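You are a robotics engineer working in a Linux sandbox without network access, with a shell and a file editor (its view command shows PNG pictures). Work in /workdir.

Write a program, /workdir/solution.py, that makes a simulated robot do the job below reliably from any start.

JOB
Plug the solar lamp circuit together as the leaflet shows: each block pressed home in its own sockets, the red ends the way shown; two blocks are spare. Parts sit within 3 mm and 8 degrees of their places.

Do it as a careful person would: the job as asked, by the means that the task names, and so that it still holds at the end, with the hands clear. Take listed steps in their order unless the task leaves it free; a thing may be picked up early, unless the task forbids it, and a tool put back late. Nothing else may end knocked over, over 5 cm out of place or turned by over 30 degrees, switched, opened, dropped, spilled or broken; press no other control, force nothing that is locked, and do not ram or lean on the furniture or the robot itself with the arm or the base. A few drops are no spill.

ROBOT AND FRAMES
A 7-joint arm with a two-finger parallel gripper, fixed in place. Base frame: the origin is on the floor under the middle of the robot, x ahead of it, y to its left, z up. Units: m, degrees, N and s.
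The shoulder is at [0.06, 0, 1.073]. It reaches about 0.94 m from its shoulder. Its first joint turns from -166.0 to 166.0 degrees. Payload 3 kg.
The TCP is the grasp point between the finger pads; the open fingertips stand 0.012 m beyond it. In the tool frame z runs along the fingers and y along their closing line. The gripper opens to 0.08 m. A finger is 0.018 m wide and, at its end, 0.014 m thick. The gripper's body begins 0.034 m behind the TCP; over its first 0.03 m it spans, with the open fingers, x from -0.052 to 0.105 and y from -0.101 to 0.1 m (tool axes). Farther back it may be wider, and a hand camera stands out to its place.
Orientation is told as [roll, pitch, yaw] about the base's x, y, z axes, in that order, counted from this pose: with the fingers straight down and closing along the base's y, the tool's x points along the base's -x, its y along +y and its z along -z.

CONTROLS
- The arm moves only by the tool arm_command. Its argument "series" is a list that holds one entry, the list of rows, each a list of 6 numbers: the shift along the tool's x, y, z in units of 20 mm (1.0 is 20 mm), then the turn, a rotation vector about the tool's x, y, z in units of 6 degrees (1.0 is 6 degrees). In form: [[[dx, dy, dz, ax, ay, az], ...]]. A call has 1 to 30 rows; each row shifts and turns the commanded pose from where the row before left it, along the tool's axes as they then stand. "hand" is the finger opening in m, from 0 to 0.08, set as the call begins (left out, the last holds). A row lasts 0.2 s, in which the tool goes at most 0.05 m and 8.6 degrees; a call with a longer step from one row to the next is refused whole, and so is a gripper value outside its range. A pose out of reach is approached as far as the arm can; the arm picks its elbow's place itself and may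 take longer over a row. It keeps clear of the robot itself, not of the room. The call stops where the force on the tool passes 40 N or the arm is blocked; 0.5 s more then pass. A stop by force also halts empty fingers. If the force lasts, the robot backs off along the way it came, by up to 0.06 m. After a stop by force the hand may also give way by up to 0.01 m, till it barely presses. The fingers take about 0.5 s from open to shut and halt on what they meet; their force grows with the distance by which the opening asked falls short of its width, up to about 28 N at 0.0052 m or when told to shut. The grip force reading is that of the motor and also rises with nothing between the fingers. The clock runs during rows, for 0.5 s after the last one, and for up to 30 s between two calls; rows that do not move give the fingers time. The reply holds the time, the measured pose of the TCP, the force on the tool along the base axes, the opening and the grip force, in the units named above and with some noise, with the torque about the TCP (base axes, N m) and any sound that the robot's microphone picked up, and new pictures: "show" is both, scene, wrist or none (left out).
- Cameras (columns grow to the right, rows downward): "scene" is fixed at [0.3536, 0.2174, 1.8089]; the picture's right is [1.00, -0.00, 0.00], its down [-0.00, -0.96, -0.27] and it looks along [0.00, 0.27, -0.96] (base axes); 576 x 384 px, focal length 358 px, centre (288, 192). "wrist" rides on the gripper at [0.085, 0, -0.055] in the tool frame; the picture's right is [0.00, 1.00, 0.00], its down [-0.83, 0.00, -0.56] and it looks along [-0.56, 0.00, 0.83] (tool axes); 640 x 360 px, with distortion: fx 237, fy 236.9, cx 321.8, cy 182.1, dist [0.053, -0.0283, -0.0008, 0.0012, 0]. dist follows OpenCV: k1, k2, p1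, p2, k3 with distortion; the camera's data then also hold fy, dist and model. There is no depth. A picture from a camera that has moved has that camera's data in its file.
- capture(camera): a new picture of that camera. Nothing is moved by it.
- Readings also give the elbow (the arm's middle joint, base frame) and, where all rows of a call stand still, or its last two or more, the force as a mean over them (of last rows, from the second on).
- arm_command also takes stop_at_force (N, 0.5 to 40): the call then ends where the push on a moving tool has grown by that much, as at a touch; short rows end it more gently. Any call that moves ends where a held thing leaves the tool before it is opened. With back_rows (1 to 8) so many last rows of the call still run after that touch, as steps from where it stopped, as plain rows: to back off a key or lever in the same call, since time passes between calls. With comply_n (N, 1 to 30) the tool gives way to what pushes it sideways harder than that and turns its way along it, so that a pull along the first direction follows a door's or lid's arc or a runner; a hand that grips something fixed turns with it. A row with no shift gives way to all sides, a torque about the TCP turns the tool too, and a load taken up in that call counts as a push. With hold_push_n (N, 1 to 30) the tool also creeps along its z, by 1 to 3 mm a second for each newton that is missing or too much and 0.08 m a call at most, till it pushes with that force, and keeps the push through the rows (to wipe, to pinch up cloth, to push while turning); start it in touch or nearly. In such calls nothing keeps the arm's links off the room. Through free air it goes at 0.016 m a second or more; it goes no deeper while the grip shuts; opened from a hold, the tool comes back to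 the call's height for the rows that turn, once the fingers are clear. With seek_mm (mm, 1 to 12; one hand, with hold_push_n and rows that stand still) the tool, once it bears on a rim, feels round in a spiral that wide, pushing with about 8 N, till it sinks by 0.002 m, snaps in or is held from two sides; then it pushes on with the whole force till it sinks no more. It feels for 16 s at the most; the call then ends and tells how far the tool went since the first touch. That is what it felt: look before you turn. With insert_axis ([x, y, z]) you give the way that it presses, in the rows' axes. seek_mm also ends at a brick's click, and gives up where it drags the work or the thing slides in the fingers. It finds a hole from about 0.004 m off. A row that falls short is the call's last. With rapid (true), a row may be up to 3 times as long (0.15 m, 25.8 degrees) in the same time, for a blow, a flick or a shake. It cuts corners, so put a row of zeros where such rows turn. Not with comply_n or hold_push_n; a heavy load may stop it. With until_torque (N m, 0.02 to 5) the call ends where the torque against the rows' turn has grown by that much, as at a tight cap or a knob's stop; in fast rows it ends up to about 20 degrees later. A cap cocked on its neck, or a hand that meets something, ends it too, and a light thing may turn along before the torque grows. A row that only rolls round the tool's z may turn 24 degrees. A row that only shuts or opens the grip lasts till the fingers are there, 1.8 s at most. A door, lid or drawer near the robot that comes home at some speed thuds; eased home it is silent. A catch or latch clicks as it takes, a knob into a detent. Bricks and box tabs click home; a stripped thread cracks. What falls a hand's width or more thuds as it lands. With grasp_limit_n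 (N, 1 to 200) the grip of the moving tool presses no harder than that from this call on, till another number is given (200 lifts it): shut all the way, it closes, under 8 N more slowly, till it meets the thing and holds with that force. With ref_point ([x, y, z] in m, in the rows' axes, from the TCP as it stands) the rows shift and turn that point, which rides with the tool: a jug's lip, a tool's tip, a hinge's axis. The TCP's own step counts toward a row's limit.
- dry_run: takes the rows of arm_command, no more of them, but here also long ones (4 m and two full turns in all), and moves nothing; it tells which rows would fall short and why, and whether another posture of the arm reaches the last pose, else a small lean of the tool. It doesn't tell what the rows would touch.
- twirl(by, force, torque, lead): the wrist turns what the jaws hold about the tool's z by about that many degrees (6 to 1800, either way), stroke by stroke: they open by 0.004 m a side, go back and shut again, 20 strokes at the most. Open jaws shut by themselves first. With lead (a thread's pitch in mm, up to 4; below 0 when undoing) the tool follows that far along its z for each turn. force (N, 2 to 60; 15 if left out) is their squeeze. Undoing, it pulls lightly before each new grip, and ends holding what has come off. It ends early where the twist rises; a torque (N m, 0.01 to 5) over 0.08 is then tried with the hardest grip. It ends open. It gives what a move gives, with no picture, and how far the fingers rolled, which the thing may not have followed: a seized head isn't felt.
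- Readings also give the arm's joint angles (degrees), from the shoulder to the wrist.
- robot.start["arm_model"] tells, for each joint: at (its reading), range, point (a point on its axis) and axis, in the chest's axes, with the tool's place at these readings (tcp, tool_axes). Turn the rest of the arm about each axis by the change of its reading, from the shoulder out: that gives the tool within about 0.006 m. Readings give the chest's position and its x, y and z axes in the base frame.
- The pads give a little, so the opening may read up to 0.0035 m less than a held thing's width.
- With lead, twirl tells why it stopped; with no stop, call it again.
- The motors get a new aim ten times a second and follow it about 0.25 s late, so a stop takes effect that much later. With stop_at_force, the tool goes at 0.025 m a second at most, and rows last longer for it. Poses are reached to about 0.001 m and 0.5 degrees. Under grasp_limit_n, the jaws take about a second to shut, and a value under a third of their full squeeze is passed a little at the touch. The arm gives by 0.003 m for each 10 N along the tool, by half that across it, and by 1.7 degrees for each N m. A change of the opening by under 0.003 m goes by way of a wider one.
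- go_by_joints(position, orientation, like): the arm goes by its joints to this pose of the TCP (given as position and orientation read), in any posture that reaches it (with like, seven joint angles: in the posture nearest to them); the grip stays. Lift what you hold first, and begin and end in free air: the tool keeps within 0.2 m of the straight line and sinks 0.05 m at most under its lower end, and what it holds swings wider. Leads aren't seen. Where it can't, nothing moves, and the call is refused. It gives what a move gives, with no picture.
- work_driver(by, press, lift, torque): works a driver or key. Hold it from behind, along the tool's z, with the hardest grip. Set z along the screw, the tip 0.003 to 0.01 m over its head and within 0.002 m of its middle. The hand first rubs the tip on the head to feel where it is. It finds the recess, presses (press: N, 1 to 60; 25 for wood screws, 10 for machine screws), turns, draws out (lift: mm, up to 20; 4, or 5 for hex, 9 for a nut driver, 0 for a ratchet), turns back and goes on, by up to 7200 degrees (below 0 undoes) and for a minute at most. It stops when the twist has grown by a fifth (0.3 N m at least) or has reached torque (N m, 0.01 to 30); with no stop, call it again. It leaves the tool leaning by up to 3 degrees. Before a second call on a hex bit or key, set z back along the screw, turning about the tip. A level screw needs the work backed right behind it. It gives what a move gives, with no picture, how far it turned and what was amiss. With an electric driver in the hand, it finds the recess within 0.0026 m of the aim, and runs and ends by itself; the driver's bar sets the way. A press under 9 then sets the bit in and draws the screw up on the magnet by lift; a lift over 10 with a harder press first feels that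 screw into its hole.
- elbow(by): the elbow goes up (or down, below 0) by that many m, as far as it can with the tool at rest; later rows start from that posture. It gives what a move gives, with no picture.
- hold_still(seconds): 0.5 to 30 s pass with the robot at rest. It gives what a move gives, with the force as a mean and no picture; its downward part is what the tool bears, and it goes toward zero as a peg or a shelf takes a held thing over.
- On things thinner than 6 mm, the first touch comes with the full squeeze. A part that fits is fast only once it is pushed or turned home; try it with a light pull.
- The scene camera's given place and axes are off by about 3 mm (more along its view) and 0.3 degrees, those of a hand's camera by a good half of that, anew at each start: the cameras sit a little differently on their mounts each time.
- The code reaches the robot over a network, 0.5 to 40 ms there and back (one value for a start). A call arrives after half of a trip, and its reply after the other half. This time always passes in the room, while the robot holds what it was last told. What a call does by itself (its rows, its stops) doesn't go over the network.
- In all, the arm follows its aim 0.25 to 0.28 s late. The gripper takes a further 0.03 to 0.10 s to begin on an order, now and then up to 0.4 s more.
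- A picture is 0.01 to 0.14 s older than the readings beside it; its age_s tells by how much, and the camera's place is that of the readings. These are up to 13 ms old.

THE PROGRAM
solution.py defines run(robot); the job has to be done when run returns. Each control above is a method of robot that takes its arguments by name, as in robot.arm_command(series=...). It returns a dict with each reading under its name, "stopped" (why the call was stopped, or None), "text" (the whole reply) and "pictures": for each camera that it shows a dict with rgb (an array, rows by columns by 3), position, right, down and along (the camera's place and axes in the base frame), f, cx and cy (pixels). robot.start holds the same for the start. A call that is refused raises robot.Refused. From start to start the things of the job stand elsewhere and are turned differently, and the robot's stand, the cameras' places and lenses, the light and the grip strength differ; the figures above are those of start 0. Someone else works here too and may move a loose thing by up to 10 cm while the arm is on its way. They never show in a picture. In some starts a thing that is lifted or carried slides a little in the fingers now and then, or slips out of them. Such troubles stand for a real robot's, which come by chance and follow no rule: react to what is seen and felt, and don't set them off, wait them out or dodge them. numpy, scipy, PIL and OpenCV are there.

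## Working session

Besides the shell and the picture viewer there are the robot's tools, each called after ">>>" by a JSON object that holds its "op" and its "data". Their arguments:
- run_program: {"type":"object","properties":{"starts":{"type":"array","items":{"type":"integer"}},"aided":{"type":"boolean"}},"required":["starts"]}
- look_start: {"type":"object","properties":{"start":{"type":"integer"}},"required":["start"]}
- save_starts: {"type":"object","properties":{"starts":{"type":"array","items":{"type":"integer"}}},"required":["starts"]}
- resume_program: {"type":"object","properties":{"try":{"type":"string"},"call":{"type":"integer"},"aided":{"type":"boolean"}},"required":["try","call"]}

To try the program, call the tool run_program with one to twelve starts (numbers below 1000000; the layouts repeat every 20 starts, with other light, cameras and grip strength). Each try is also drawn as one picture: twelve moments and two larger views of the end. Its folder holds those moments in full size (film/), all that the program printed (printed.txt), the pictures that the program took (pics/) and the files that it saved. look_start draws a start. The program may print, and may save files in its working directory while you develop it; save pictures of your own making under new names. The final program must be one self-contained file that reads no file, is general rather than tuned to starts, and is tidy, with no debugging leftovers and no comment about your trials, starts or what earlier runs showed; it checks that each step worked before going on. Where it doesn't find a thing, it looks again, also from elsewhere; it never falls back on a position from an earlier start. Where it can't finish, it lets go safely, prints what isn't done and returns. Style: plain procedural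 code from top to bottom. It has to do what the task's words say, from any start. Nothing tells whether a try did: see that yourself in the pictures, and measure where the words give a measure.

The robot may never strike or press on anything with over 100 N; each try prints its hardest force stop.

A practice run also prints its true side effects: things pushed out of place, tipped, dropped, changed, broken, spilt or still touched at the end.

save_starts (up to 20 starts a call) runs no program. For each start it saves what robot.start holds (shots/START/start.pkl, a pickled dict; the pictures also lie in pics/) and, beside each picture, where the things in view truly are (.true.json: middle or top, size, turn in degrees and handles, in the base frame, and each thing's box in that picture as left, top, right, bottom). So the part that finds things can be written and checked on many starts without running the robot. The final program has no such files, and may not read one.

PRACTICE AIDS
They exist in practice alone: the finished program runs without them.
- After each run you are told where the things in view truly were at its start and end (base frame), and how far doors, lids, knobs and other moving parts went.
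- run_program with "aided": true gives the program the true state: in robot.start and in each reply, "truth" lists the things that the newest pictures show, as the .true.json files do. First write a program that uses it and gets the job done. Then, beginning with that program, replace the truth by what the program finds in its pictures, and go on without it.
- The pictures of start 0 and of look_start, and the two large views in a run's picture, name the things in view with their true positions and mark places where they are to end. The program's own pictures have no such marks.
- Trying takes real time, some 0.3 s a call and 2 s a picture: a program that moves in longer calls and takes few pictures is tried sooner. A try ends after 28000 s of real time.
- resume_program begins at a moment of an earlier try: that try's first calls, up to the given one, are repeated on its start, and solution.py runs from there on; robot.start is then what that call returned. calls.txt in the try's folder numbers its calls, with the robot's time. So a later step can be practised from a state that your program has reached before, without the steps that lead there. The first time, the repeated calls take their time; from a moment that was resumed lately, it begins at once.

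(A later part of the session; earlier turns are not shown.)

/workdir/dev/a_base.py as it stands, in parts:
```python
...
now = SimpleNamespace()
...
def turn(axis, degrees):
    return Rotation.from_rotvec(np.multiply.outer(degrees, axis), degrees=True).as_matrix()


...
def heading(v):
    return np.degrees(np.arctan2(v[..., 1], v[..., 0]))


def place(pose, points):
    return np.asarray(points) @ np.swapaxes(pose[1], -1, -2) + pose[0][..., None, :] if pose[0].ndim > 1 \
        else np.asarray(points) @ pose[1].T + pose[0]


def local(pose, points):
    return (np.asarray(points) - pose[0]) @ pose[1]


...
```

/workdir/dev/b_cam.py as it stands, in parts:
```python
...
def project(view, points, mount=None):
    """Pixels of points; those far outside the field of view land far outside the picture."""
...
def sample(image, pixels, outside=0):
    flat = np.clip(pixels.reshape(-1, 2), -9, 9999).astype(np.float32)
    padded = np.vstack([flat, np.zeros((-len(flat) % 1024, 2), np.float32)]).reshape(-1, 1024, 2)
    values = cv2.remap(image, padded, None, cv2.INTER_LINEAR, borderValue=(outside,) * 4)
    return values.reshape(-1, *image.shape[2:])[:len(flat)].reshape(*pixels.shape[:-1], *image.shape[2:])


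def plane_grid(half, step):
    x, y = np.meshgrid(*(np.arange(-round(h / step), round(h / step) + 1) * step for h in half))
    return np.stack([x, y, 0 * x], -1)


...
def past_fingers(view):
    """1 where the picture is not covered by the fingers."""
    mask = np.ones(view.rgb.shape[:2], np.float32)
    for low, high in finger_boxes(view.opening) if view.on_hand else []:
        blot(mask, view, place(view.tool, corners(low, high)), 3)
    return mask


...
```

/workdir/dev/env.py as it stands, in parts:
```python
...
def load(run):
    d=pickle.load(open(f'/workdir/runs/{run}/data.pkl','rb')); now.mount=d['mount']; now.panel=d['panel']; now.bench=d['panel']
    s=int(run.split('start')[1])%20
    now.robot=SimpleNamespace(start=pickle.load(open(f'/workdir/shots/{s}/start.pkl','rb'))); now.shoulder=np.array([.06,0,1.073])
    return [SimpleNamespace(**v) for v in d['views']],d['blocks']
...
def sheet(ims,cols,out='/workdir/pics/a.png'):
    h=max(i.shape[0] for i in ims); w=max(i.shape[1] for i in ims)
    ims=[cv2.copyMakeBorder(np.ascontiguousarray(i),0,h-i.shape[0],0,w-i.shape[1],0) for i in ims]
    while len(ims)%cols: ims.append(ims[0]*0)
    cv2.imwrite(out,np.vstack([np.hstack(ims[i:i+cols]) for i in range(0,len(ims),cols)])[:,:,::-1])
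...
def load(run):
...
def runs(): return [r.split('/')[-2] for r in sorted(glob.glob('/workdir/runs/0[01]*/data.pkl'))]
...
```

View /workdir/pics/a.png

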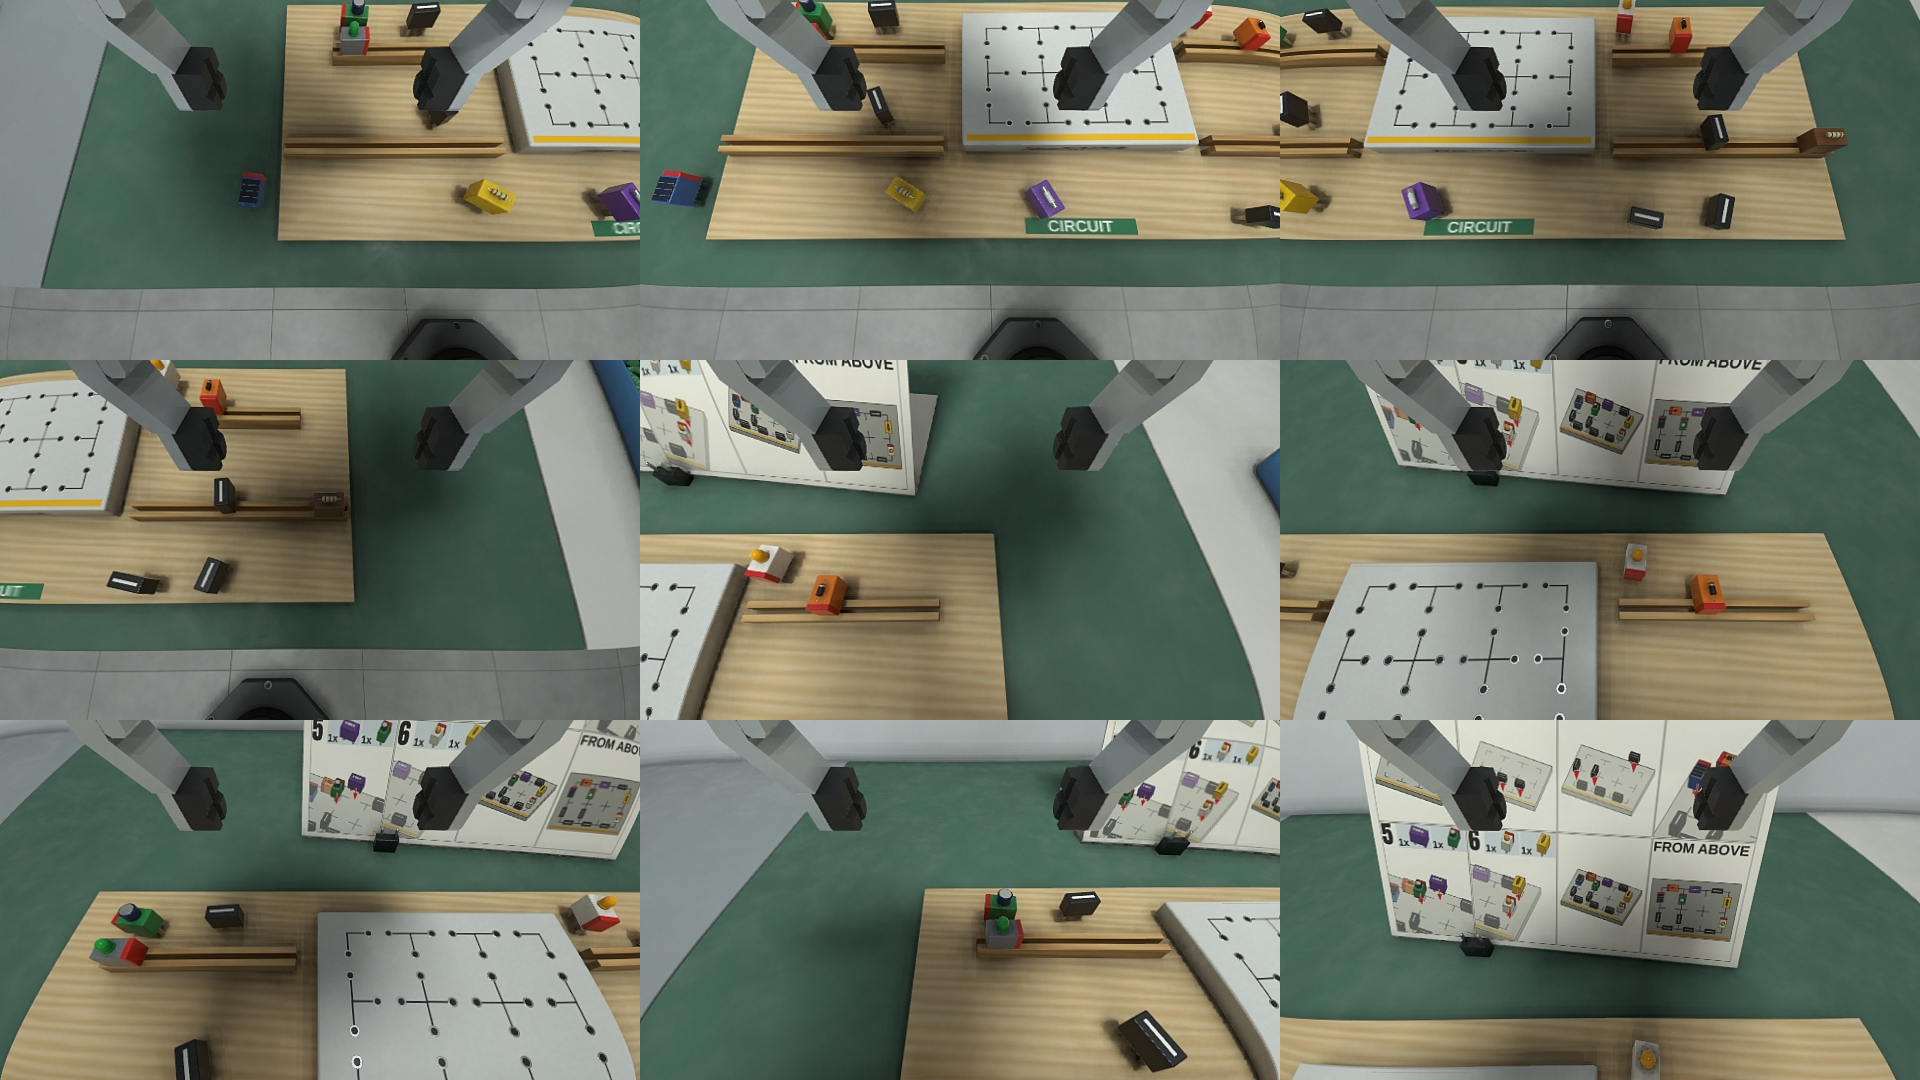

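>>> {"op": "run_program", "data": {"starts": [0,7,8,10,12,13,14,15,16,17,18,19], "aided": true}}

```text
start 0: the program ran to its end; ended at 195 s after 66 calls; force stops 0; side effects: none; picture: runs/009_start0/film.png
truly, at the start (base frame, m): solar block middle [0.153, 0.699, 0.778], turned -132.0 degrees; diode block middle [0.305, 0.544, 0.78], turned -146.0 degrees; capacitor block middle [0.288, 0.798, 0.784], turned 75.0 degrees; fuse block middle [0.566, 0.272, 0.78], turned -149.0 degrees; resistor block middle [0.12, 0.66, 0.78], turned 169.0 degrees; lamp block middle [0.508, 0.319, 0.783], turned -119.0 degrees; link block middle [0.17, 0.629, 0.777], turned 0.0 degrees; link block middle [0.687, 0.395, 0.777], turned -165.0 degrees; link block middle [0.092, 0.735, 0.777], turned 134.0 degrees; link block middle [0.713, 0.44, 0.777], turned -67.0 degrees; link block middle [0.307, 0.746, 0.779], turned -68.0 degrees; link block middle [0.716, 0.496, 0.768], turned -180.0 degrees; spare resistor block middle [0.59, 0.315, 0.782], turned -45.0 degrees
truly, at the end (base frame, m): solar block middle [0.153, 0.699, 0.778], turned -132.0 degrees; diode block middle [0.305, 0.544, 0.78], turned -146.0 degrees; capacitor block middle [0.288, 0.798, 0.784], turned 75.0 degrees; fuse block middle [0.566, 0.272, 0.78], turned -149.0 degrees; resistor block middle [0.12, 0.66, 0.78], turned 169.0 degrees; lamp block middle [0.508, 0.319, 0.783], turned -119.0 degrees; link block middle [0.17, 0.629, 0.777], turned 0.0 degrees; link block middle [0.687, 0.395, 0.777], turned -165.0 degrees; link block middle [0.092, 0.735, 0.777], turned 134.0 degrees; link block middle [0.713, 0.44, 0.777], turned -67.0 degrees; link block middle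 [0.307, 0.746, 0.779], turned -68.0 degrees; link block middle [0.716, 0.496, 0.768], turned -180.0 degrees; spare resistor block middle [0.59, 0.315, 0.782], turned -45.0 degrees; circuit work board middle [0.385, 0.598, 0.762], turned -45.0 degrees; socket panel middle [0.403, 0.615, 0.77], turned -45.0 degrees

start 7: the program ran to its end; ended at 193 s after 68 calls; force stops 0; side effects: none; picture: runs/009_start7/film.png
truly, at the start (base frame, m): solar block middle [0.4, 0.72, 0.778], turned 145.0 degrees; diode block middle [0.301, 0.411, 0.78], turned 98.0 degrees; capacitor block middle [0.202, 0.549, 0.782], turned 96.0 degrees; fuse block middle [0.504, 0.438, 0.78], turned 116.0 degrees; resistor block middle [0.243, 0.694, 0.78], turned 92.0 degrees; lamp block middle [0.444, 0.277, 0.783], turned 74.0 degrees; link block middle [0.293, 0.478, 0.777], turned 34.0 degrees; link block middle [0.408, 0.336, 0.777], turned 10.0 degrees; link block middle [0.253, 0.816, 0.777], turned 94.0 degrees; link block middle [0.233, 0.484, 0.777], turned -91.0 degrees; link block middle [0.116, 0.625, 0.777], turned 144.0 degrees; link block middle [0.54, 0.247, 0.777], turned 145.0 degrees; spare resistor block middle [0.554, 0.28, 0.782], turned -45.0 degrees; circuit work board middle [0.35, 0.562, 0.762], turned -45.0 degrees; socket panel middle [0.368, 0.58, 0.77], turned -45.0 degrees
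truly, at the end (base frame, m): solar block middle [0.4, 0.72, 0.778], turned 145.0 degrees; diode block middle [0.301, 0.411, 0.78], turned 98.0 degrees; capacitor block middle [0.202, 0.549, 0.782], turned 96.0 degrees; fuse block middle [0.504, 0.438, 0.78], turned 116.0 degrees; resistor block middle [0.243, 0.694, 0.78], turned 92.0 degrees; lamp block middle [0.444, 0.277, 0.783], turned 74.0 degrees; link block middle [0.293, 0.478, 0.777], turned 34.0 degrees; link block middle [0.408, 0.336, 0.777], turned 10.0 degrees; link block middle [0.253, 0.816, 0.777], turned 94.0 degrees; link block middle [0.233, 0.484, 0.777], turned -91.0 degrees; link block middle [0.116, 0.625, 0.777], turned 144.0 degrees; link block middle [0.54, 0.247, 0.777], turned 145.0 degrees; spare resistor block middle [0.554, 0.28, 0.782], turned -45.0 degrees; circuit work board middle [0.35, 0.562, 0.762], turned -45.0 degrees; socket panel middle [0.368, 0.58, 0.77], turned -45.0 degrees

start 8: the program ran to its end; ended at 205 s after 83 calls; force stops 0; side effects: none; picture: runs/009_start8/film.png
truly, at the start (base frame, m): solar block middle [0.435, 0.637, 0.769], turned -93.0 degrees; diode block middle [0.504, -0.159, 0.78], turned -25.0 degrees; capacitor block middle [0.492, 0.362, 0.782], turned 67.0 degrees; fuse block middle [0.656, 0.041, 0.771], turned -76.0 degrees; resistor block middle [0.5, 0.509, 0.78], turned 25.0 degrees; lamp block middle [0.398, -0.091, 0.783], turned -36.0 degrees; link block middle [0.576, 0.541, 0.777], turned 163.0 degrees; link block middle [0.735, -0.09, 0.757], turned 42.0 degrees; link block middle [0.658, 0.362, 0.768], turned -21.0 degrees; link block middle [0.363, 0.204, 0.777], turned -31.0 degrees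; link block middle [0.38, 0.35, 0.777], turned -130.0 degrees; link block middle [0.533, -0.118, 0.777], turned -22.0 degrees; socket panel middle [0.52, 0.2, 0.77], turned -90.0 degrees; circuit work board middle [0.495, 0.2, 0.762], turned -90.0 degrees; spare lamp block middle [0.56, 0.489, 0.785], turned -90.0 degrees
truly, at the end (base frame, m): solar block middle [0.435, 0.637, 0.769], turned -93.0 degrees; diode block middle [0.504, -0.159, 0.78], turned -25.0 degrees; capacitor block middle [0.492, 0.362, 0.782], turned 67.0 degrees; fuse block middle [0.656, 0.041, 0.771], turned -76.0 degrees; resistor block middle [0.5, 0.509, 0.78], turned 25.0 degrees; lamp block middle [0.398, -0.091, 0.783], turned -36.0 degrees; link block middle [0.576, 0.541, 0.777], turned 163.0 degrees; link block middle [0.735, -0.09, 0.757], turned 42.0 degrees; link block middle [0.658, 0.362, 0.768], turned -21.0 degrees; link block middle [0.363, 0.204, 0.777], turned -31.0 degrees; link block middle [0.38, 0.35, 0.777], turned -130.0 degrees; link block middle [0.533, -0.118, 0.777], turned -22.0 degrees; spare resistor block middle [0.44, -0.144, 0.782], turned -90.0 degrees; socket panel middle [0.52, 0.2, 0.77], turned -90.0 degrees; circuit work board middle [0.495, 0.2, 0.762], turned -90.0 degrees; circuit leaflet middle [0.82, 0.138, 0.883], turned -81.0 degrees

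start 10: the program ran to its end; ended at 203 s after 82 calls; force stops 0; side effects: none; picture: runs/009_start10/film.png
truly, at the start (base frame, m): solar block middle [0.444, 0.483, 0.778], turned 104.0 degrees; diode block middle [0.683, -0.14, 0.78], turned -133.0 degrees; capacitor block middle [0.705, 0.377, 0.773], turned 45.0 degrees; fuse block middle [0.515, -0.189, 0.771], turned 149.0 degrees; resistor block middle [0.71, 0.495, 0.763], turned 179.0 degrees; lamp block middle [0.452, 0.091, 0.783], turned -40.0 degrees; link block middle [0.41, 0.439, 0.777], turned -177.0 degrees; link block middle [0.437, 0.167, 0.777], turned -31.0 degrees; link block middle [0.43, 0.329, 0.777], turned 78.0 degrees; link block middle [0.453, -0.082, 0.777], turned -135.0 degrees; link block middle [0.556, 0.61, 0.768], turned -145.0 degrees; link block middle [0.549, -0.008, 0.777], turned -48.0 degrees; spare lamp block middle [0.61, 0.489, 0.785], turned -90.0 degrees; circuit work board middle [0.545, 0.2, 0.762], turned -90.0 degrees; socket panel middle [0.57, 0.2, 0.77], turned -90.0 degrees
truly, at the end (base frame, m): solar block middle [0.444, 0.483, 0.778], turned 104.0 degrees; diode block middle [0.683, -0.14, 0.78], turned -133.0 degrees; capacitor block middle [0.705, 0.377, 0.773], turned 45.0 degrees; fuse block middle [0.515, -0.189, 0.771], turned 149.0 degrees; resistor block middle [0.71, 0.495, 0.763], turned 179.0 degrees; lamp block middle [0.452, 0.091, 0.783], turned -40.0 degrees; link block middle [0.41, 0.439, 0.777], turned -177.0 degrees; link block middle [0.437, 0.167, 0.777], turned -31.0 degrees; link block middle [0.43, 0.329, 0.777], turned 78.0 degrees; link block middle [0.556, 0.61, 0.768], turned -145.0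 degrees; link block middle [0.549, -0.008, 0.777], turned -48.0 degrees; spare resistor block middle [0.49, -0.144, 0.782], turned -90.0 degrees; socket panel middle [0.57, 0.2, 0.77], turned -90.0 degrees; circuit work board middle [0.545, 0.2, 0.762], turned -90.0 degrees; yellow t-shirt middle [0.501, -0.623, 0.786]

start 12: the program ran to its end; ended at 187 s after 68 calls; force stops 0; side effects: none; picture: runs/009_start12/film.png
truly, at the start (base frame, m): solar block middle [0.132, 0.771, 0.778], turned -134.0 degrees; diode block middle [0.235, 0.502, 0.78], turned -50.0 degrees; capacitor block middle [0.034, 0.782, 0.759], turned -117.0 degrees; fuse block middle [0.704, 0.349, 0.78], turned -159.0 degrees; resistor block middle [0.349, 0.425, 0.78], turned -55.0 degrees; lamp block middle [0.609, 0.493, 0.783], turned 57.0 degrees; link block middle [0.289, 0.641, 0.777], turned -126.0 degrees; link block middle [0.466, 0.407, 0.766], turned 32.0 degrees; link block middle [0.161, 0.74, 0.777], turned 162.0 degrees; link block middle [0.629, 0.313, 0.777], turned 135.0 degrees; link block middle [0.209, 0.547, 0.777], turned -35.0 degrees; link block middle [0.778, 0.453, 0.768], turned -74.0 degrees; spare resistor block middle [0.59, 0.245, 0.782], turned -45.0 degrees; circuit work board middle [0.385, 0.527, 0.762], turned -45.0 degrees; socket panel middle [0.403, 0.544, 0.77], turned -45.0 degrees
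truly, at the end (base frame, m): solar block middle [0.132, 0.771, 0.778], turned -134.0 degrees; diode block middle [0.235, 0.502, 0.78], turned -50.0 degrees; capacitor block middle [0.034, 0.782, 0.759], turned -117.0 degrees; fuse block middle [0.704, 0.349, 0.78], turned -159.0 degrees; resistor block middle [0.349, 0.425, 0.78], turned -55.0 degrees; lamp block middle [0.609, 0.493, 0.783], turned 57.0 degrees; link block middle [0.289, 0.641, 0.777], turned -126.0 degrees; link block middle [0.466, 0.407, 0.766], turned 32.0 degrees; link block middle [0.161, 0.74, 0.777], turned 162.0 degrees; link block middle [0.629, 0.313, 0.777], turned 135.0 degrees; link block middle [0.209, 0.547, 0.777], turned -35.0 degrees; link block middle [0.778, 0.453, 0.768], turned -74.0 degrees; spare resistor block middle [0.59, 0.245, 0.782], turned -45.0 degrees; socket panel middle [0.403, 0.544, 0.77], turned -45.0 degrees; circuit work board middle [0.385, 0.527, 0.762], turned -45.0 degrees

start 13: the program ran to its end; ended at 185 s after 68 calls; force stops 0; side effects: none; picture: runs/009_start13/film.png
truly, at the start (base frame, m): solar block middle [0.024, 0.788, 0.768], turned -109.0 degrees; diode block middle [0.47, 0.372, 0.78], turned -148.0 degrees; capacitor block middle [-0.063, 0.654, 0.765], turned -17.0 degrees; fuse block middle [0.599, 0.404, 0.78], turned 19.0 degrees; resistor block middle [0.327, 0.803, 0.759], turned 53.0 degrees; lamp block middle [0.526, 0.338, 0.783], turned 148.0 degrees; link block middle [0.356, 0.685, 0.777], turned 122.0 degrees; link block middle [0.409, 0.308, 0.777], turned 51.0 degrees; link block middle [0.395, 0.64, 0.777], turned 166.0 degrees; link block middle [0.153, 0.544, 0.777], turned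 137.0 degrees; link block middle [0.069, 0.522, 0.757], turned 78.0 degrees; link block middle [0.407, 0.461, 0.777], turned 179.0 degrees; spare resistor block middle [0.484, 0.28, 0.782], turned -45.0 degrees; socket panel middle [0.297, 0.58, 0.77], turned -45.0 degrees; circuit work board middle [0.279, 0.562, 0.762], turned -45.0 degrees
truly, at the end (base frame, m): solar block middle [0.024, 0.788, 0.768], turned -109.0 degrees; diode block middle [0.47, 0.372, 0.78], turned -148.0 degrees; capacitor block middle [-0.063, 0.654, 0.765], turned -17.0 degrees; fuse block middle [0.599, 0.404, 0.78], turned 19.0 degrees; resistor block middle [0.327, 0.803, 0.759], turned 53.0 degrees; lamp block middle [0.526, 0.338, 0.783], turned 148.0 degrees; link block middle [0.356, 0.685, 0.777], turned 122.0 degrees; link block middle [0.409, 0.308, 0.777], turned 51.0 degrees; link block middle [0.395, 0.64, 0.777], turned 166.0 degrees; link block middle [0.153, 0.544, 0.777], turned 137.0 degrees; link block middle [0.069, 0.522, 0.757], turned 78.0 degrees; link block middle [0.407, 0.461, 0.777], turned 179.0 degrees; spare resistor block middle [0.484, 0.28, 0.782], turned -45.0 degrees; circuit work board middle [0.279, 0.562, 0.762], turned -45.0 degrees; socket panel middle [0.297, 0.58, 0.77], turned -45.0 degrees

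start 14: the program ran to its end; ended at 191 s after 70 calls; force stops 0; side effects: none; picture: runs/009_start14/film.png
truly, at the start (base frame, m): solar block middle [0.189, 0.446, 0.778], turned -177.0 degrees; diode block middle [0.578, 0.314, 0.78], turned -99.0 degrees; capacitor block middle [0.284, 0.641, 0.782], turned 105.0 degrees; fuse block middle [0.531, 0.224, 0.78], turned -53.0 degrees; resistor block middle [0.12, 0.526, 0.78], turned -93.0 degrees; lamp block middle [0.265, 0.247, 0.759], turned -160.0 degrees; link block middle [0.066, 0.555, 0.777], turned 160.0 degrees; link block middle [0.464, 0.328, 0.777], turned 152.0 degrees; link block middle [-0.005, 0.629, 0.777], turned -163.0 degrees; link block middle [0.63, 0.284, 0.777], turned -169.0 degrees; link block middle [0.074, 0.683, 0.777], turned -76.0 degrees; link block middle [0.274, 0.332, 0.777], turned -52.0 degrees; spare lamp block middle [0.156, 0.706, 0.785], turned -45.0 degrees; circuit work board middle [0.315, 0.456, 0.762], turned -45.0 degrees; socket panel middle [0.332, 0.474, 0.77], turned -45.0 degrees
truly, at the end (base frame, m): solar block middle [0.189, 0.446, 0.778], turned -177.0 degrees; diode block middle [0.578, 0.314, 0.78], turned -99.0 degrees; capacitor block middle [0.284, 0.641, 0.782], turned 105.0 degrees; fuse block middle [0.531, 0.224, 0.78], turned -53.0 degrees; resistor block middle [0.12, 0.526, 0.78], turned -93.0 degrees; link block middle [0.066, 0.555, 0.777], turned 160.0 degrees; link block middle [0.464, 0.328, 0.777], turned 152.0 degrees; link block middle [-0.005, 0.629, 0.777], turned -163.0 degrees; link block middle [0.63, 0.284, 0.777], turned -169.0 degrees; link block middle [0.074, 0.683, 0.777], turned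 -76.0 degrees; link block middle [0.274, 0.332, 0.777], turned -52.0 degrees; spare resistor block middle [0.519, 0.174, 0.782], turned -45.0 degrees; socket panel middle [0.332, 0.474, 0.77], turned -45.0 degrees; circuit work board middle [0.315, 0.456, 0.762], turned -45.0 degrees

start 15: the program ran to its end; ended at 182 s after 67 calls; force stops 0; side effects: none; picture: runs/009_start15/film.png
truly, at the start (base frame, m): solar block middle [0.11, 0.52, 0.778], turned 151.0 degrees; diode block middle [0.5, 0.274, 0.78], turned -128.0 degrees; fuse block middle [0.4, 0.28, 0.782], turned 17.0 degrees; resistor block middle [0.17, 0.751, 0.78], turned -65.0 degrees; lamp block middle [0.465, 0.294, 0.783], turned 61.0 degrees; link block middle [0.152, 0.598, 0.777], turned -20.0 degrees; link block middle [0.272, 0.35, 0.777], turned -109.0 degrees; link block middle [0.354, 0.612, 0.777], turned 41.0 degrees; link block middle [0.34, 0.734, 0.768], turned 153.0 degrees; link block middle [0.063, 0.674, 0.777], turned -104.0 degrees; link block middle [0.323, 0.284, 0.777], turned -56.0 degrees; socket panel middle [0.297, 0.509, 0.77], turned -45.0 degrees; circuit work board middle [0.279, 0.491, 0.762], turned -45.0 degrees; spare lamp block middle [0.121, 0.742, 0.785], turned -45.0 degrees; circuit leaflet middle [0.482, 0.767, 0.883], turned -34.0 degrees; spare resistor block middle [0.484, 0.209, 0.782], turned -45.0 degrees
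truly, at the end (base frame, m): solar block middle [0.11, 0.52, 0.778], turned 151.0 degrees; diode block middle [0.5, 0.274, 0.78], turned -128.0 degrees; capacitor block middle [0.013, 0.595, 0.782], turned 67.0 degrees; fuse block middle [0.4, 0.28, 0.782], turned 17.0 degrees; resistor block middle [0.17, 0.751, 0.78], turned -65.0 degrees; lamp block middle [0.465, 0.294, 0.783], turned 61.0 degrees; link block middle [0.152, 0.598, 0.777], turned -20.0 degrees; link block middle [0.272, 0.35, 0.777], turned -109.0 degrees; link block middle [0.354, 0.612, 0.777], turned 41.0 degrees; link block middle [0.34, 0.734, 0.768], turned 153.0 degrees; link block middle [0.063, 0.674, 0.777], turned -104.0 degrees; link block middle [0.323, 0.284, 0.777], turned -56.0 degrees; spare resistor block middle [0.484, 0.209, 0.782], turned -45.0 degrees; circuit work board middle [0.279, 0.491, 0.762], turned -45.0 degrees; socket panel middle [0.297, 0.509, 0.77], turned -45.0 degrees

start 16: the program ran to its end; ended at 196 s after 71 calls; force stops 0; side effects: none; picture: runs/009_start16/film.png
truly, at the start (base frame, m): solar block middle [0.57, 0.579, 0.769], turned 42.0 degrees; diode block middle [0.368, 0.353, 0.78], turned 131.0 degrees; capacitor block middle [0.105, 0.796, 0.773], turned 32.0 degrees; fuse block middle [0.505, 0.334, 0.78], turned -108.0 degrees; resistor block middle [0.175, 0.665, 0.78], turned 120.0 degrees; lamp block middle [0.578, 0.488, 0.774], turned 130.0 degrees; link block middle [0.247, 0.782, 0.777], turned -109.0 degrees; link block middle [0.279, 0.36, 0.777], turned 176.0 degrees; link block middle [0.084, 0.564, 0.777], turned -78.0 degrees; link block middle [0.33, 0.256, 0.768], turned 16.0 degrees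; link block middle [0.16, 0.475, 0.777], turned -41.0 degrees; link block middle [0.48, 0.162, 0.777], turned 143.0 degrees; spare resistor block middle [0.554, 0.209, 0.782], turned -45.0 degrees; socket panel middle [0.368, 0.509, 0.77], turned -45.0 degrees
truly, at the end (base frame, m): solar block middle [0.57, 0.579, 0.769], turned 42.0 degrees; diode block middle [0.368, 0.353, 0.78], turned 131.0 degrees; capacitor block middle [0.105, 0.796, 0.773], turned 32.0 degrees; fuse block middle [0.505, 0.334, 0.78], turned -108.0 degrees; resistor block middle [0.175, 0.665, 0.78], turned 120.0 degrees; lamp block middle [0.578, 0.488, 0.774], turned 130.0 degrees; link block middle [0.247, 0.782, 0.777], turned -109.0 degrees; link block middle [0.279, 0.36, 0.777], turned 176.0 degrees; link block middle [0.084, 0.564, 0.777], turned -78.0 degrees; link block middle [0.33, 0.256, 0.768], turned 16.0 degrees; link block middle [0.16, 0.475, 0.777], turned -41.0 degrees; link block middle [0.48, 0.162, 0.777], turned 143.0 degrees; spare resistor block middle [0.554, 0.209, 0.782], turned -45.0 degrees; circuit work board middle [0.35, 0.491, 0.762], turned -45.0 degrees; socket panel middle [0.368, 0.509, 0.77], turned -45.0 degrees

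start 17: the program ran to its end; ended at 199 s after 68 calls; force stops 0; side effects: none; picture: runs/009_start17/film.png
truly, at the start (base frame, m): solar block middle [0.037, 0.792, 0.769], turned -58.0 degrees; diode block middle [0.566, 0.543, 0.78], turned -16.0 degrees; capacitor block middle [0.274, 0.815, 0.782], turned -108.0 degrees; fuse block middle [0.707, 0.349, 0.78], turned -27.0 degrees; resistor block middle [0.179, 0.712, 0.78], turned -98.0 degrees; lamp block middle [0.736, 0.432, 0.765], turned -2.0 degrees; link block middle [0.198, 0.581, 0.777], turned -166.0 degrees; link block middle [0.569, 0.486, 0.777], turned 125.0 degrees; link block middle [0.452, 0.374, 0.779], turned -179.0 degrees; link block middle [0.462, 0.264, 0.777], turned 159.0 degrees; link block middle [0.289, 0.47, 0.777], turned -159.0 degrees; link block middle [0.615, 0.279, 0.777], turned 161.0 degrees; spare lamp block middle [0.227, 0.777, 0.785], turned -45.0 degrees; circuit work board middle [0.385, 0.527, 0.762], turned -45.0 degrees; socket panel middle [0.403, 0.544, 0.77], turned -45.0 degrees
truly, at the end (base frame, m): solar block middle [0.037, 0.792, 0.769], turned -58.0 degrees; diode block middle [0.566, 0.543, 0.78], turned -16.0 degrees; capacitor block middle [0.274, 0.815, 0.782], turned -108.0 degrees; fuse block middle [0.707, 0.349, 0.78], turned -27.0 degrees; resistor block middle [0.179, 0.712, 0.78], turned -98.0 degrees; lamp block middle [0.736, 0.432, 0.765], turned -2.0 degrees; link block middle [0.198, 0.581, 0.777], turned -166.0 degrees; link block middle [0.569, 0.486, 0.777], turned 125.0 degrees; link block middle [0.452, 0.374, 0.779], turned -179.0 degrees; link block middle [0.462, 0.264, 0.777], turned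 159.0 degrees; link block middle [0.289, 0.47, 0.777], turned -159.0 degrees; link block middle [0.615, 0.279, 0.777], turned 161.0 degrees; spare resistor block middle [0.59, 0.245, 0.782], turned -45.0 degrees; socket panel middle [0.403, 0.544, 0.77], turned -45.0 degrees; circuit work board middle [0.385, 0.527, 0.762], turned -45.0 degrees; circuit leaflet middle [0.626, 0.757, 0.883], turned -28.0 degrees

start 18: the program ran to its end; ended at 200 s after 77 calls; force stops 0; side effects: none; picture: runs/009_start18/film.png
truly, at the start (base frame, m): solar block middle [0.284, 0.74, 0.778], turned -65.0 degrees; diode block middle [0.514, 0.17, 0.78], turned 129.0 degrees; capacitor block middle [0.156, 0.688, 0.782], turned 34.0 degrees; fuse block middle [0.611, 0.419, 0.78], turned 147.0 degrees; resistor block middle [0.1, 0.605, 0.78], turned 13.0 degrees; lamp block middle [0.554, 0.518, 0.774], turned 77.0 degrees; link block middle [-0.006, 0.75, 0.768], turned -4.0 degrees; link block middle [0.668, 0.331, 0.777], turned -151.0 degrees; link block middle [0.059, 0.671, 0.777], turned -32.0 degrees; link block middle [0.318, 0.278, 0.757], turned -126.0 degrees; link block middle [0.156, 0.53, 0.777], turned -50.0 degrees; link block middle [0.284, 0.433, 0.777], turned -36.0 degrees
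truly, at the end (base frame, m): solar block middle [0.284, 0.74, 0.778], turned -65.0 degrees; diode block middle [0.514, 0.17, 0.78], turned 129.0 degrees; capacitor block middle [0.156, 0.688, 0.782], turned 34.0 degrees; fuse block middle [0.611, 0.419, 0.78], turned 147.0 degrees; resistor block middle [0.1, 0.605, 0.78], turned 13.0 degrees; lamp block middle [0.554, 0.518, 0.774], turned 77.0 degrees; link block middle [-0.006, 0.75, 0.768], turned -4.0 degrees; link block middle [0.668, 0.331, 0.777], turned -151.0 degrees; link block middle [0.059, 0.671, 0.777], turned -32.0 degrees; link block middle [0.318, 0.278, 0.757], turned -126.0 degrees; link block middle [0.156, 0.53, 0.777], turned -50.0 degrees; link block middle [0.284, 0.433, 0.777], turned -36.0 degrees; spare resistor block middle [0.554, 0.209, 0.782], turned -45.0 degrees; circuit work board middle [0.35, 0.491, 0.762], turned -45.0 degrees; socket panel middle [0.368, 0.509, 0.77], turned -45.0 degrees

start 19: the program ran to its end; ended at 196 s after 71 calls; force stops 0; side effects: none; picture: runs/009_start19/film.png
truly, at the start (base frame, m): solar block middle [0.22, 0.719, 0.778], turned -106.0 degrees; diode block middle [0.484, 0.513, 0.771], turned 132.0 degrees; capacitor block middle [-0.044, 0.593, 0.766], turned -113.0 degrees; fuse block middle [0.353, 0.237, 0.78], turned -154.0 degrees; resistor block middle [0.104, 0.48, 0.78], turned -133.0 degrees; lamp block middle [0.479, 0.327, 0.768], turned 130.0 degrees; link block middle [0.217, 0.826, 0.765], turned -140.0 degrees; link block middle [0.448, 0.554, 0.768], turned -125.0 degrees; link block middle [-0.064, 0.803, 0.768], turned -19.0 degrees; link block middle [0.453, 0.298, 0.777], turned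 -74.0 degrees; link block middle [-0.138, 0.728, 0.768], turned -81.0 degrees; link block middle [0.204, 0.375, 0.777], turned -82.0 degrees; socket panel middle [0.262, 0.544, 0.77], turned -45.0 degrees; circuit work board middle [0.244, 0.527, 0.762], turned -45.0 degrees; spare resistor block middle [0.448, 0.245, 0.782], turned -45.0 degrees; circuit leaflet middle [0.473, 0.745, 0.883], turned -48.0 degrees
truly, at the end (base frame, m): solar block middle [0.22, 0.719, 0.778], turned -106.0 degrees; diode block middle [0.484, 0.513, 0.771], turned 132.0 degrees; capacitor block middle [-0.044, 0.593, 0.766], turned -113.0 degrees; fuse block middle [0.353, 0.237, 0.78], turned -154.0 degrees; resistor block middle [0.104, 0.48, 0.78], turned -133.0 degrees; lamp block middle [0.479, 0.327, 0.768], turned 130.0 degrees; link block middle [0.217, 0.826, 0.765], turned -140.0 degrees; link block middle [0.448, 0.554, 0.768], turned -125.0 degrees; link block middle [-0.064, 0.803, 0.768], turned -19.0 degrees; link block middle [0.453, 0.298, 0.777], turned -74.0 degrees; link block middle [-0.138, 0.728, 0.768], turned -81.0 degrees; link block middle [0.204, 0.375, 0.777], turned -82.0 degrees; spare resistor block middle [0.448, 0.245, 0.782], turned -45.0 degrees; circuit work board middle [0.244, 0.527, 0.762], turned -45.0 degrees; socket panel middle [0.262, 0.544, 0.77], turned -45.0 degrees
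```

```bash
cd /workdir && time python3 - <<'E'
exec(open('dev/env.py').read())
ims=[]
for r in runs():
    V,B=load(r)
    L=[x for v in V for x in (v.truth or []) if 'leaflet' in x['name']]
    x=L[0]; c=np.array(x['centre'])+now.bias
    q=local(now.panel,c); print(r,q.round(3),round((x['yaw']-heading(now.panel[1][:,0])+180)%360-180),x['size'],len(B),(now.bias*1000).round(1))
    R=turn(Z,x['yaw']); foot=np.array([*c[:2],0.75])+R@[0,-0.0965,0]
    F=(foot,R@turn(X,70))
    g=plane_grid((0.075,0.07),0.0005)[::-1]+[0.15,0.07,0]
    v=[v for v in V if v.tag=='leaf'][0]
    im=sample(v.rgb,project(v,place(F,g))); cv2.putText(im,r[9:],(3,20),0,.7,(255,0,0),2); ims.append(im)
sheet(ims,5)
E
```

```text
007_start5 [0.091 0.264 0.102] 4 [0.42, 0.193, 0.265] 14 [-0.3  0.7 -0.5]Traceback (most recent call last):
  File "<stdin>", line 11, in <module>
IndexError: list index out of range

real	0m0.980s
user	0m0.867s
sys	0m0.185s
```

View /workdir/pics/a.png

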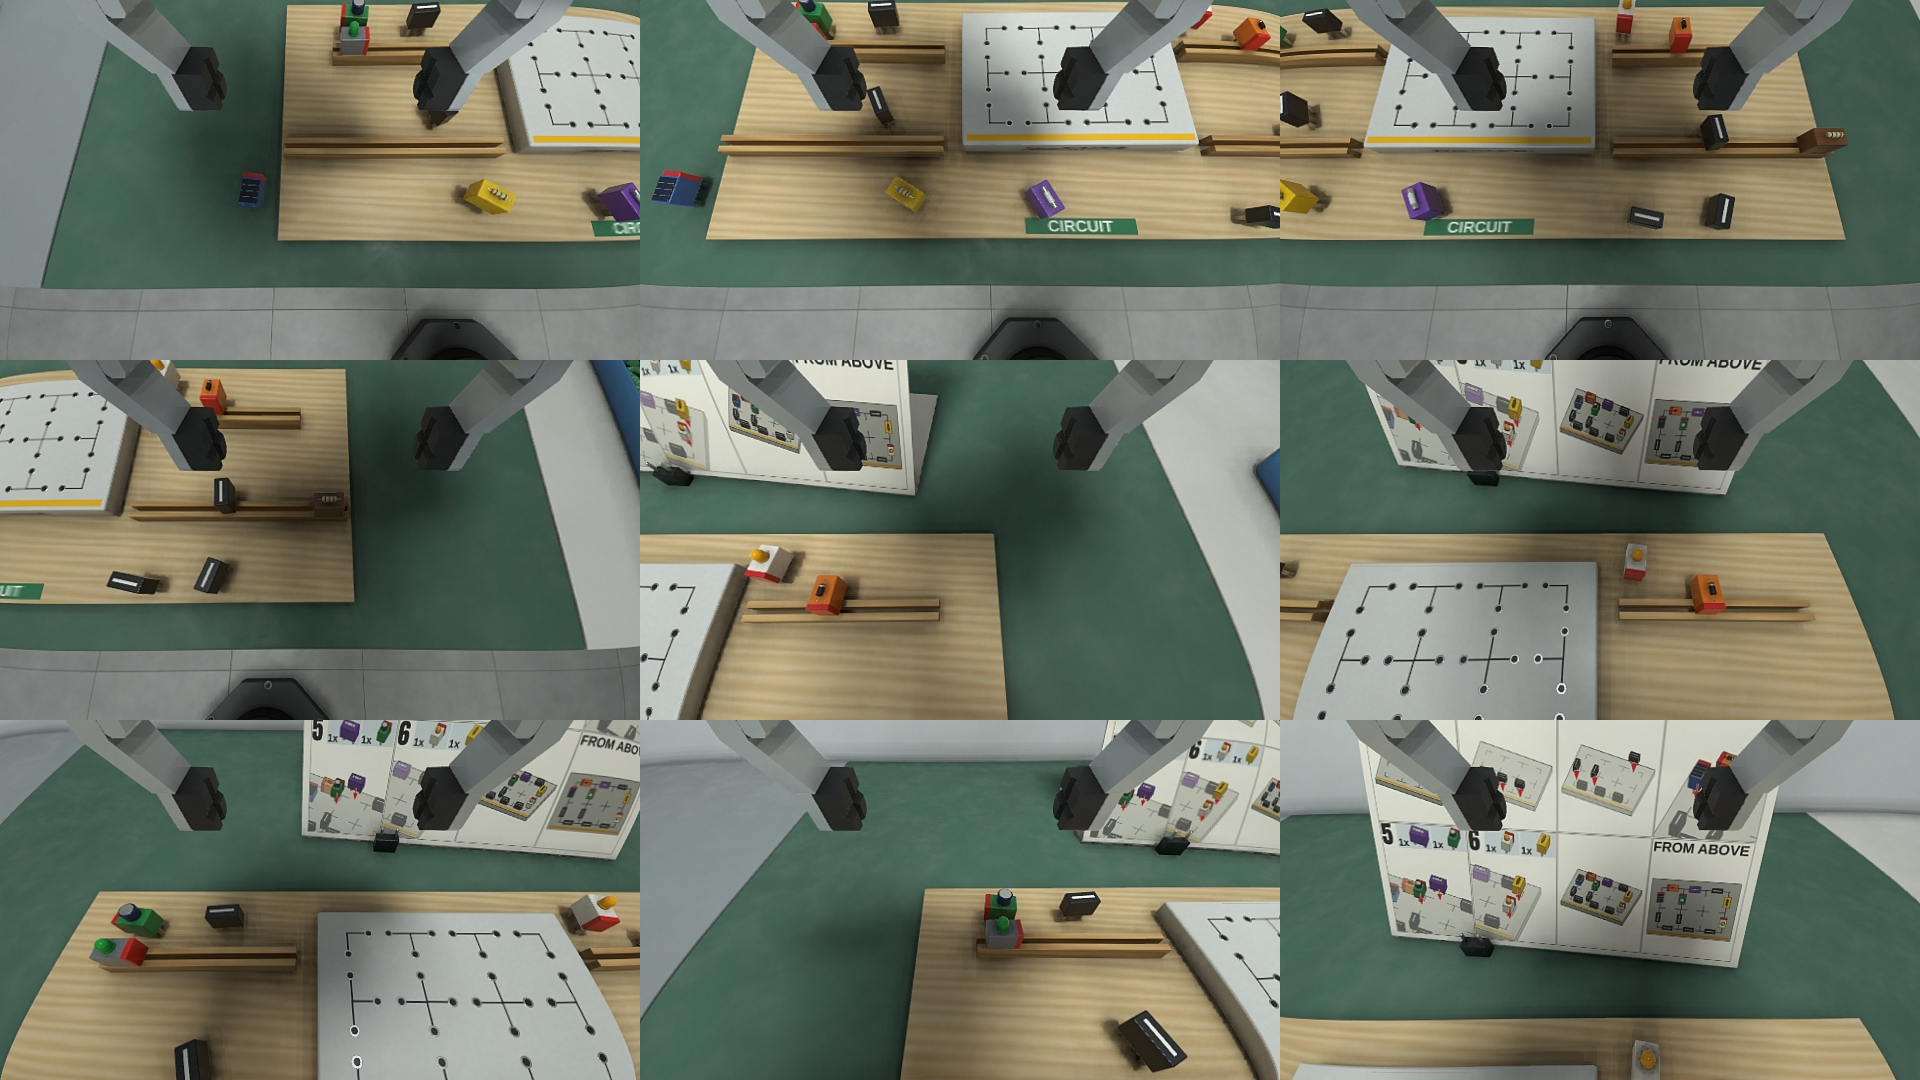

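```bash
cd /workdir && time python3 - <<'E'
exec(open('dev/env.py').read())
ims=[]
for r in runs():
    V,B=load(r)
    L=[x for v in V for x in (v.truth or []) if 'leaflet' in x['name']]
    x=L[0]; c=np.array(x['centre'])+now.bias
    q=local(now.panel,c); print(r,q.round(3),round((x['yaw']-heading(now.panel[1][:,0])+180)%360-180),x['size'],len(B),(now.bias*1000).round(1))
    R=turn(Z,x['yaw']); foot=np.array([*c[:2],0.75])+R@[0,-0.0965,0]
    F=(foot,R@turn(X,70))
    g=plane_grid((0.075,0.07),0.0005)[::-1]+[0.15,0.07,0]
    W=[v for v in V if v.on_hand]
    def sc(v):
        p=project(v,place(F,g[::20,::20])); m=sample(past_fingers(v),p).mean(); return m**6*np.sqrt(abs(np.linalg.det(np.cov(p.reshape(-1,2).T))))
    v=max(W,key=sc)
    im=sample(v.rgb,project(v,place(F,g))); cv2.putText(im,r[9:],(3,20),0,.7,(255,0,0),2); ims.append(im)
sheet(ims,5)
E
```

```text
007_start5 [0.091 0.264 0.102] 4 [0.42, 0.193, 0.265] 14 [-0.3  0.7 -0.5]
007_start6 [-0.121  0.259  0.102] -1 [0.42, 0.193, 0.265] 14 [ 1.8  0.5 -0.3]
008_start1 [0.119 0.288 0.102] 5 [0.42, 0.193, 0.265] 14 [ 0.7 -0.  -0.1]
008_start11 [0.108 0.272 0.102] -5 [0.42, 0.193, 0.265] 14 [-0.4 -0.2 -0.1]
008_start2 [0.086 0.297 0.102] -10 [0.42, 0.193, 0.265] 14 [-0.9  1.2 -0. ]
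008_start3 [-0.007  0.274  0.102] 5 [0.42, 0.193, 0.265] 14 [-1.   0.5 -0.2]
008_start4 [0.074 0.301 0.102] 2 [0.42, 0.193, 0.265] 14 [ 0.4 -0.2  0.1]
008_start9 [0.078 0.298 0.102] -6 [0.42, 0.193, 0.265] 14 [ 1.  -0.5 -0.4]
009_start0 [-0.048  0.274  0.102] -7 [0.42, 0.193, 0.265] 14 [-1.5 -0.3  0.2]
009_start10 [0.008 0.29  0.102] -6 [0.42, 0.193, 0.265] 14 [-1.2 -0.5 -0.1]
009_start12 [-0.061  0.311  0.102] 18 [0.42, 0.193, 0.265] 14 [0.2 1.1 0.4]
009_start13 [-0.035  0.298  0.102] 3 [0.42, 0.193, 0.265] 14 [0.9 0.8 0. ]
009_start14 [-0.061  0.296  0.102] 1 [0.42, 0.193, 0.265] 14 [ 0.5 -1.2 -0.1]
009_start15 [-0.052  0.313  0.102] 11 [0.42, 0.193, 0.265] 14 [-0.8  0.9 -0.1]
009_start16 [-0.036  0.312  0.102] -3 [0.42, 0.193, 0.265] 14 [-1.1  0.6  0.4]
009_start17 [0.007 0.308 0.102] 17 [0.42, 0.193, 0.265] 14 [-0.9  0.3 -0.1]
009_start18 [-0.004  0.291  0.102] 7 [0.42, 0.193, 0.265] 14 [-1.3  1.2  0.1]
009_start19 [0.007 0.291 0.102] -3 [0.42, 0.193, 0.265] 14 [-0.7  1.9  0.2]
009_start7 [-0.027  0.252  0.102] 0 [0.42, 0.193, 0.265] 14 [ 0.3 -0.1 -0.1]
009_start8 [0.062 0.3   0.102] 9 [0.42, 0.193, 0.265] 14 [ 0.9 -0.6  0.5]
real	0m13.937s
user	0m12.363s
sys	0m1.422s
```

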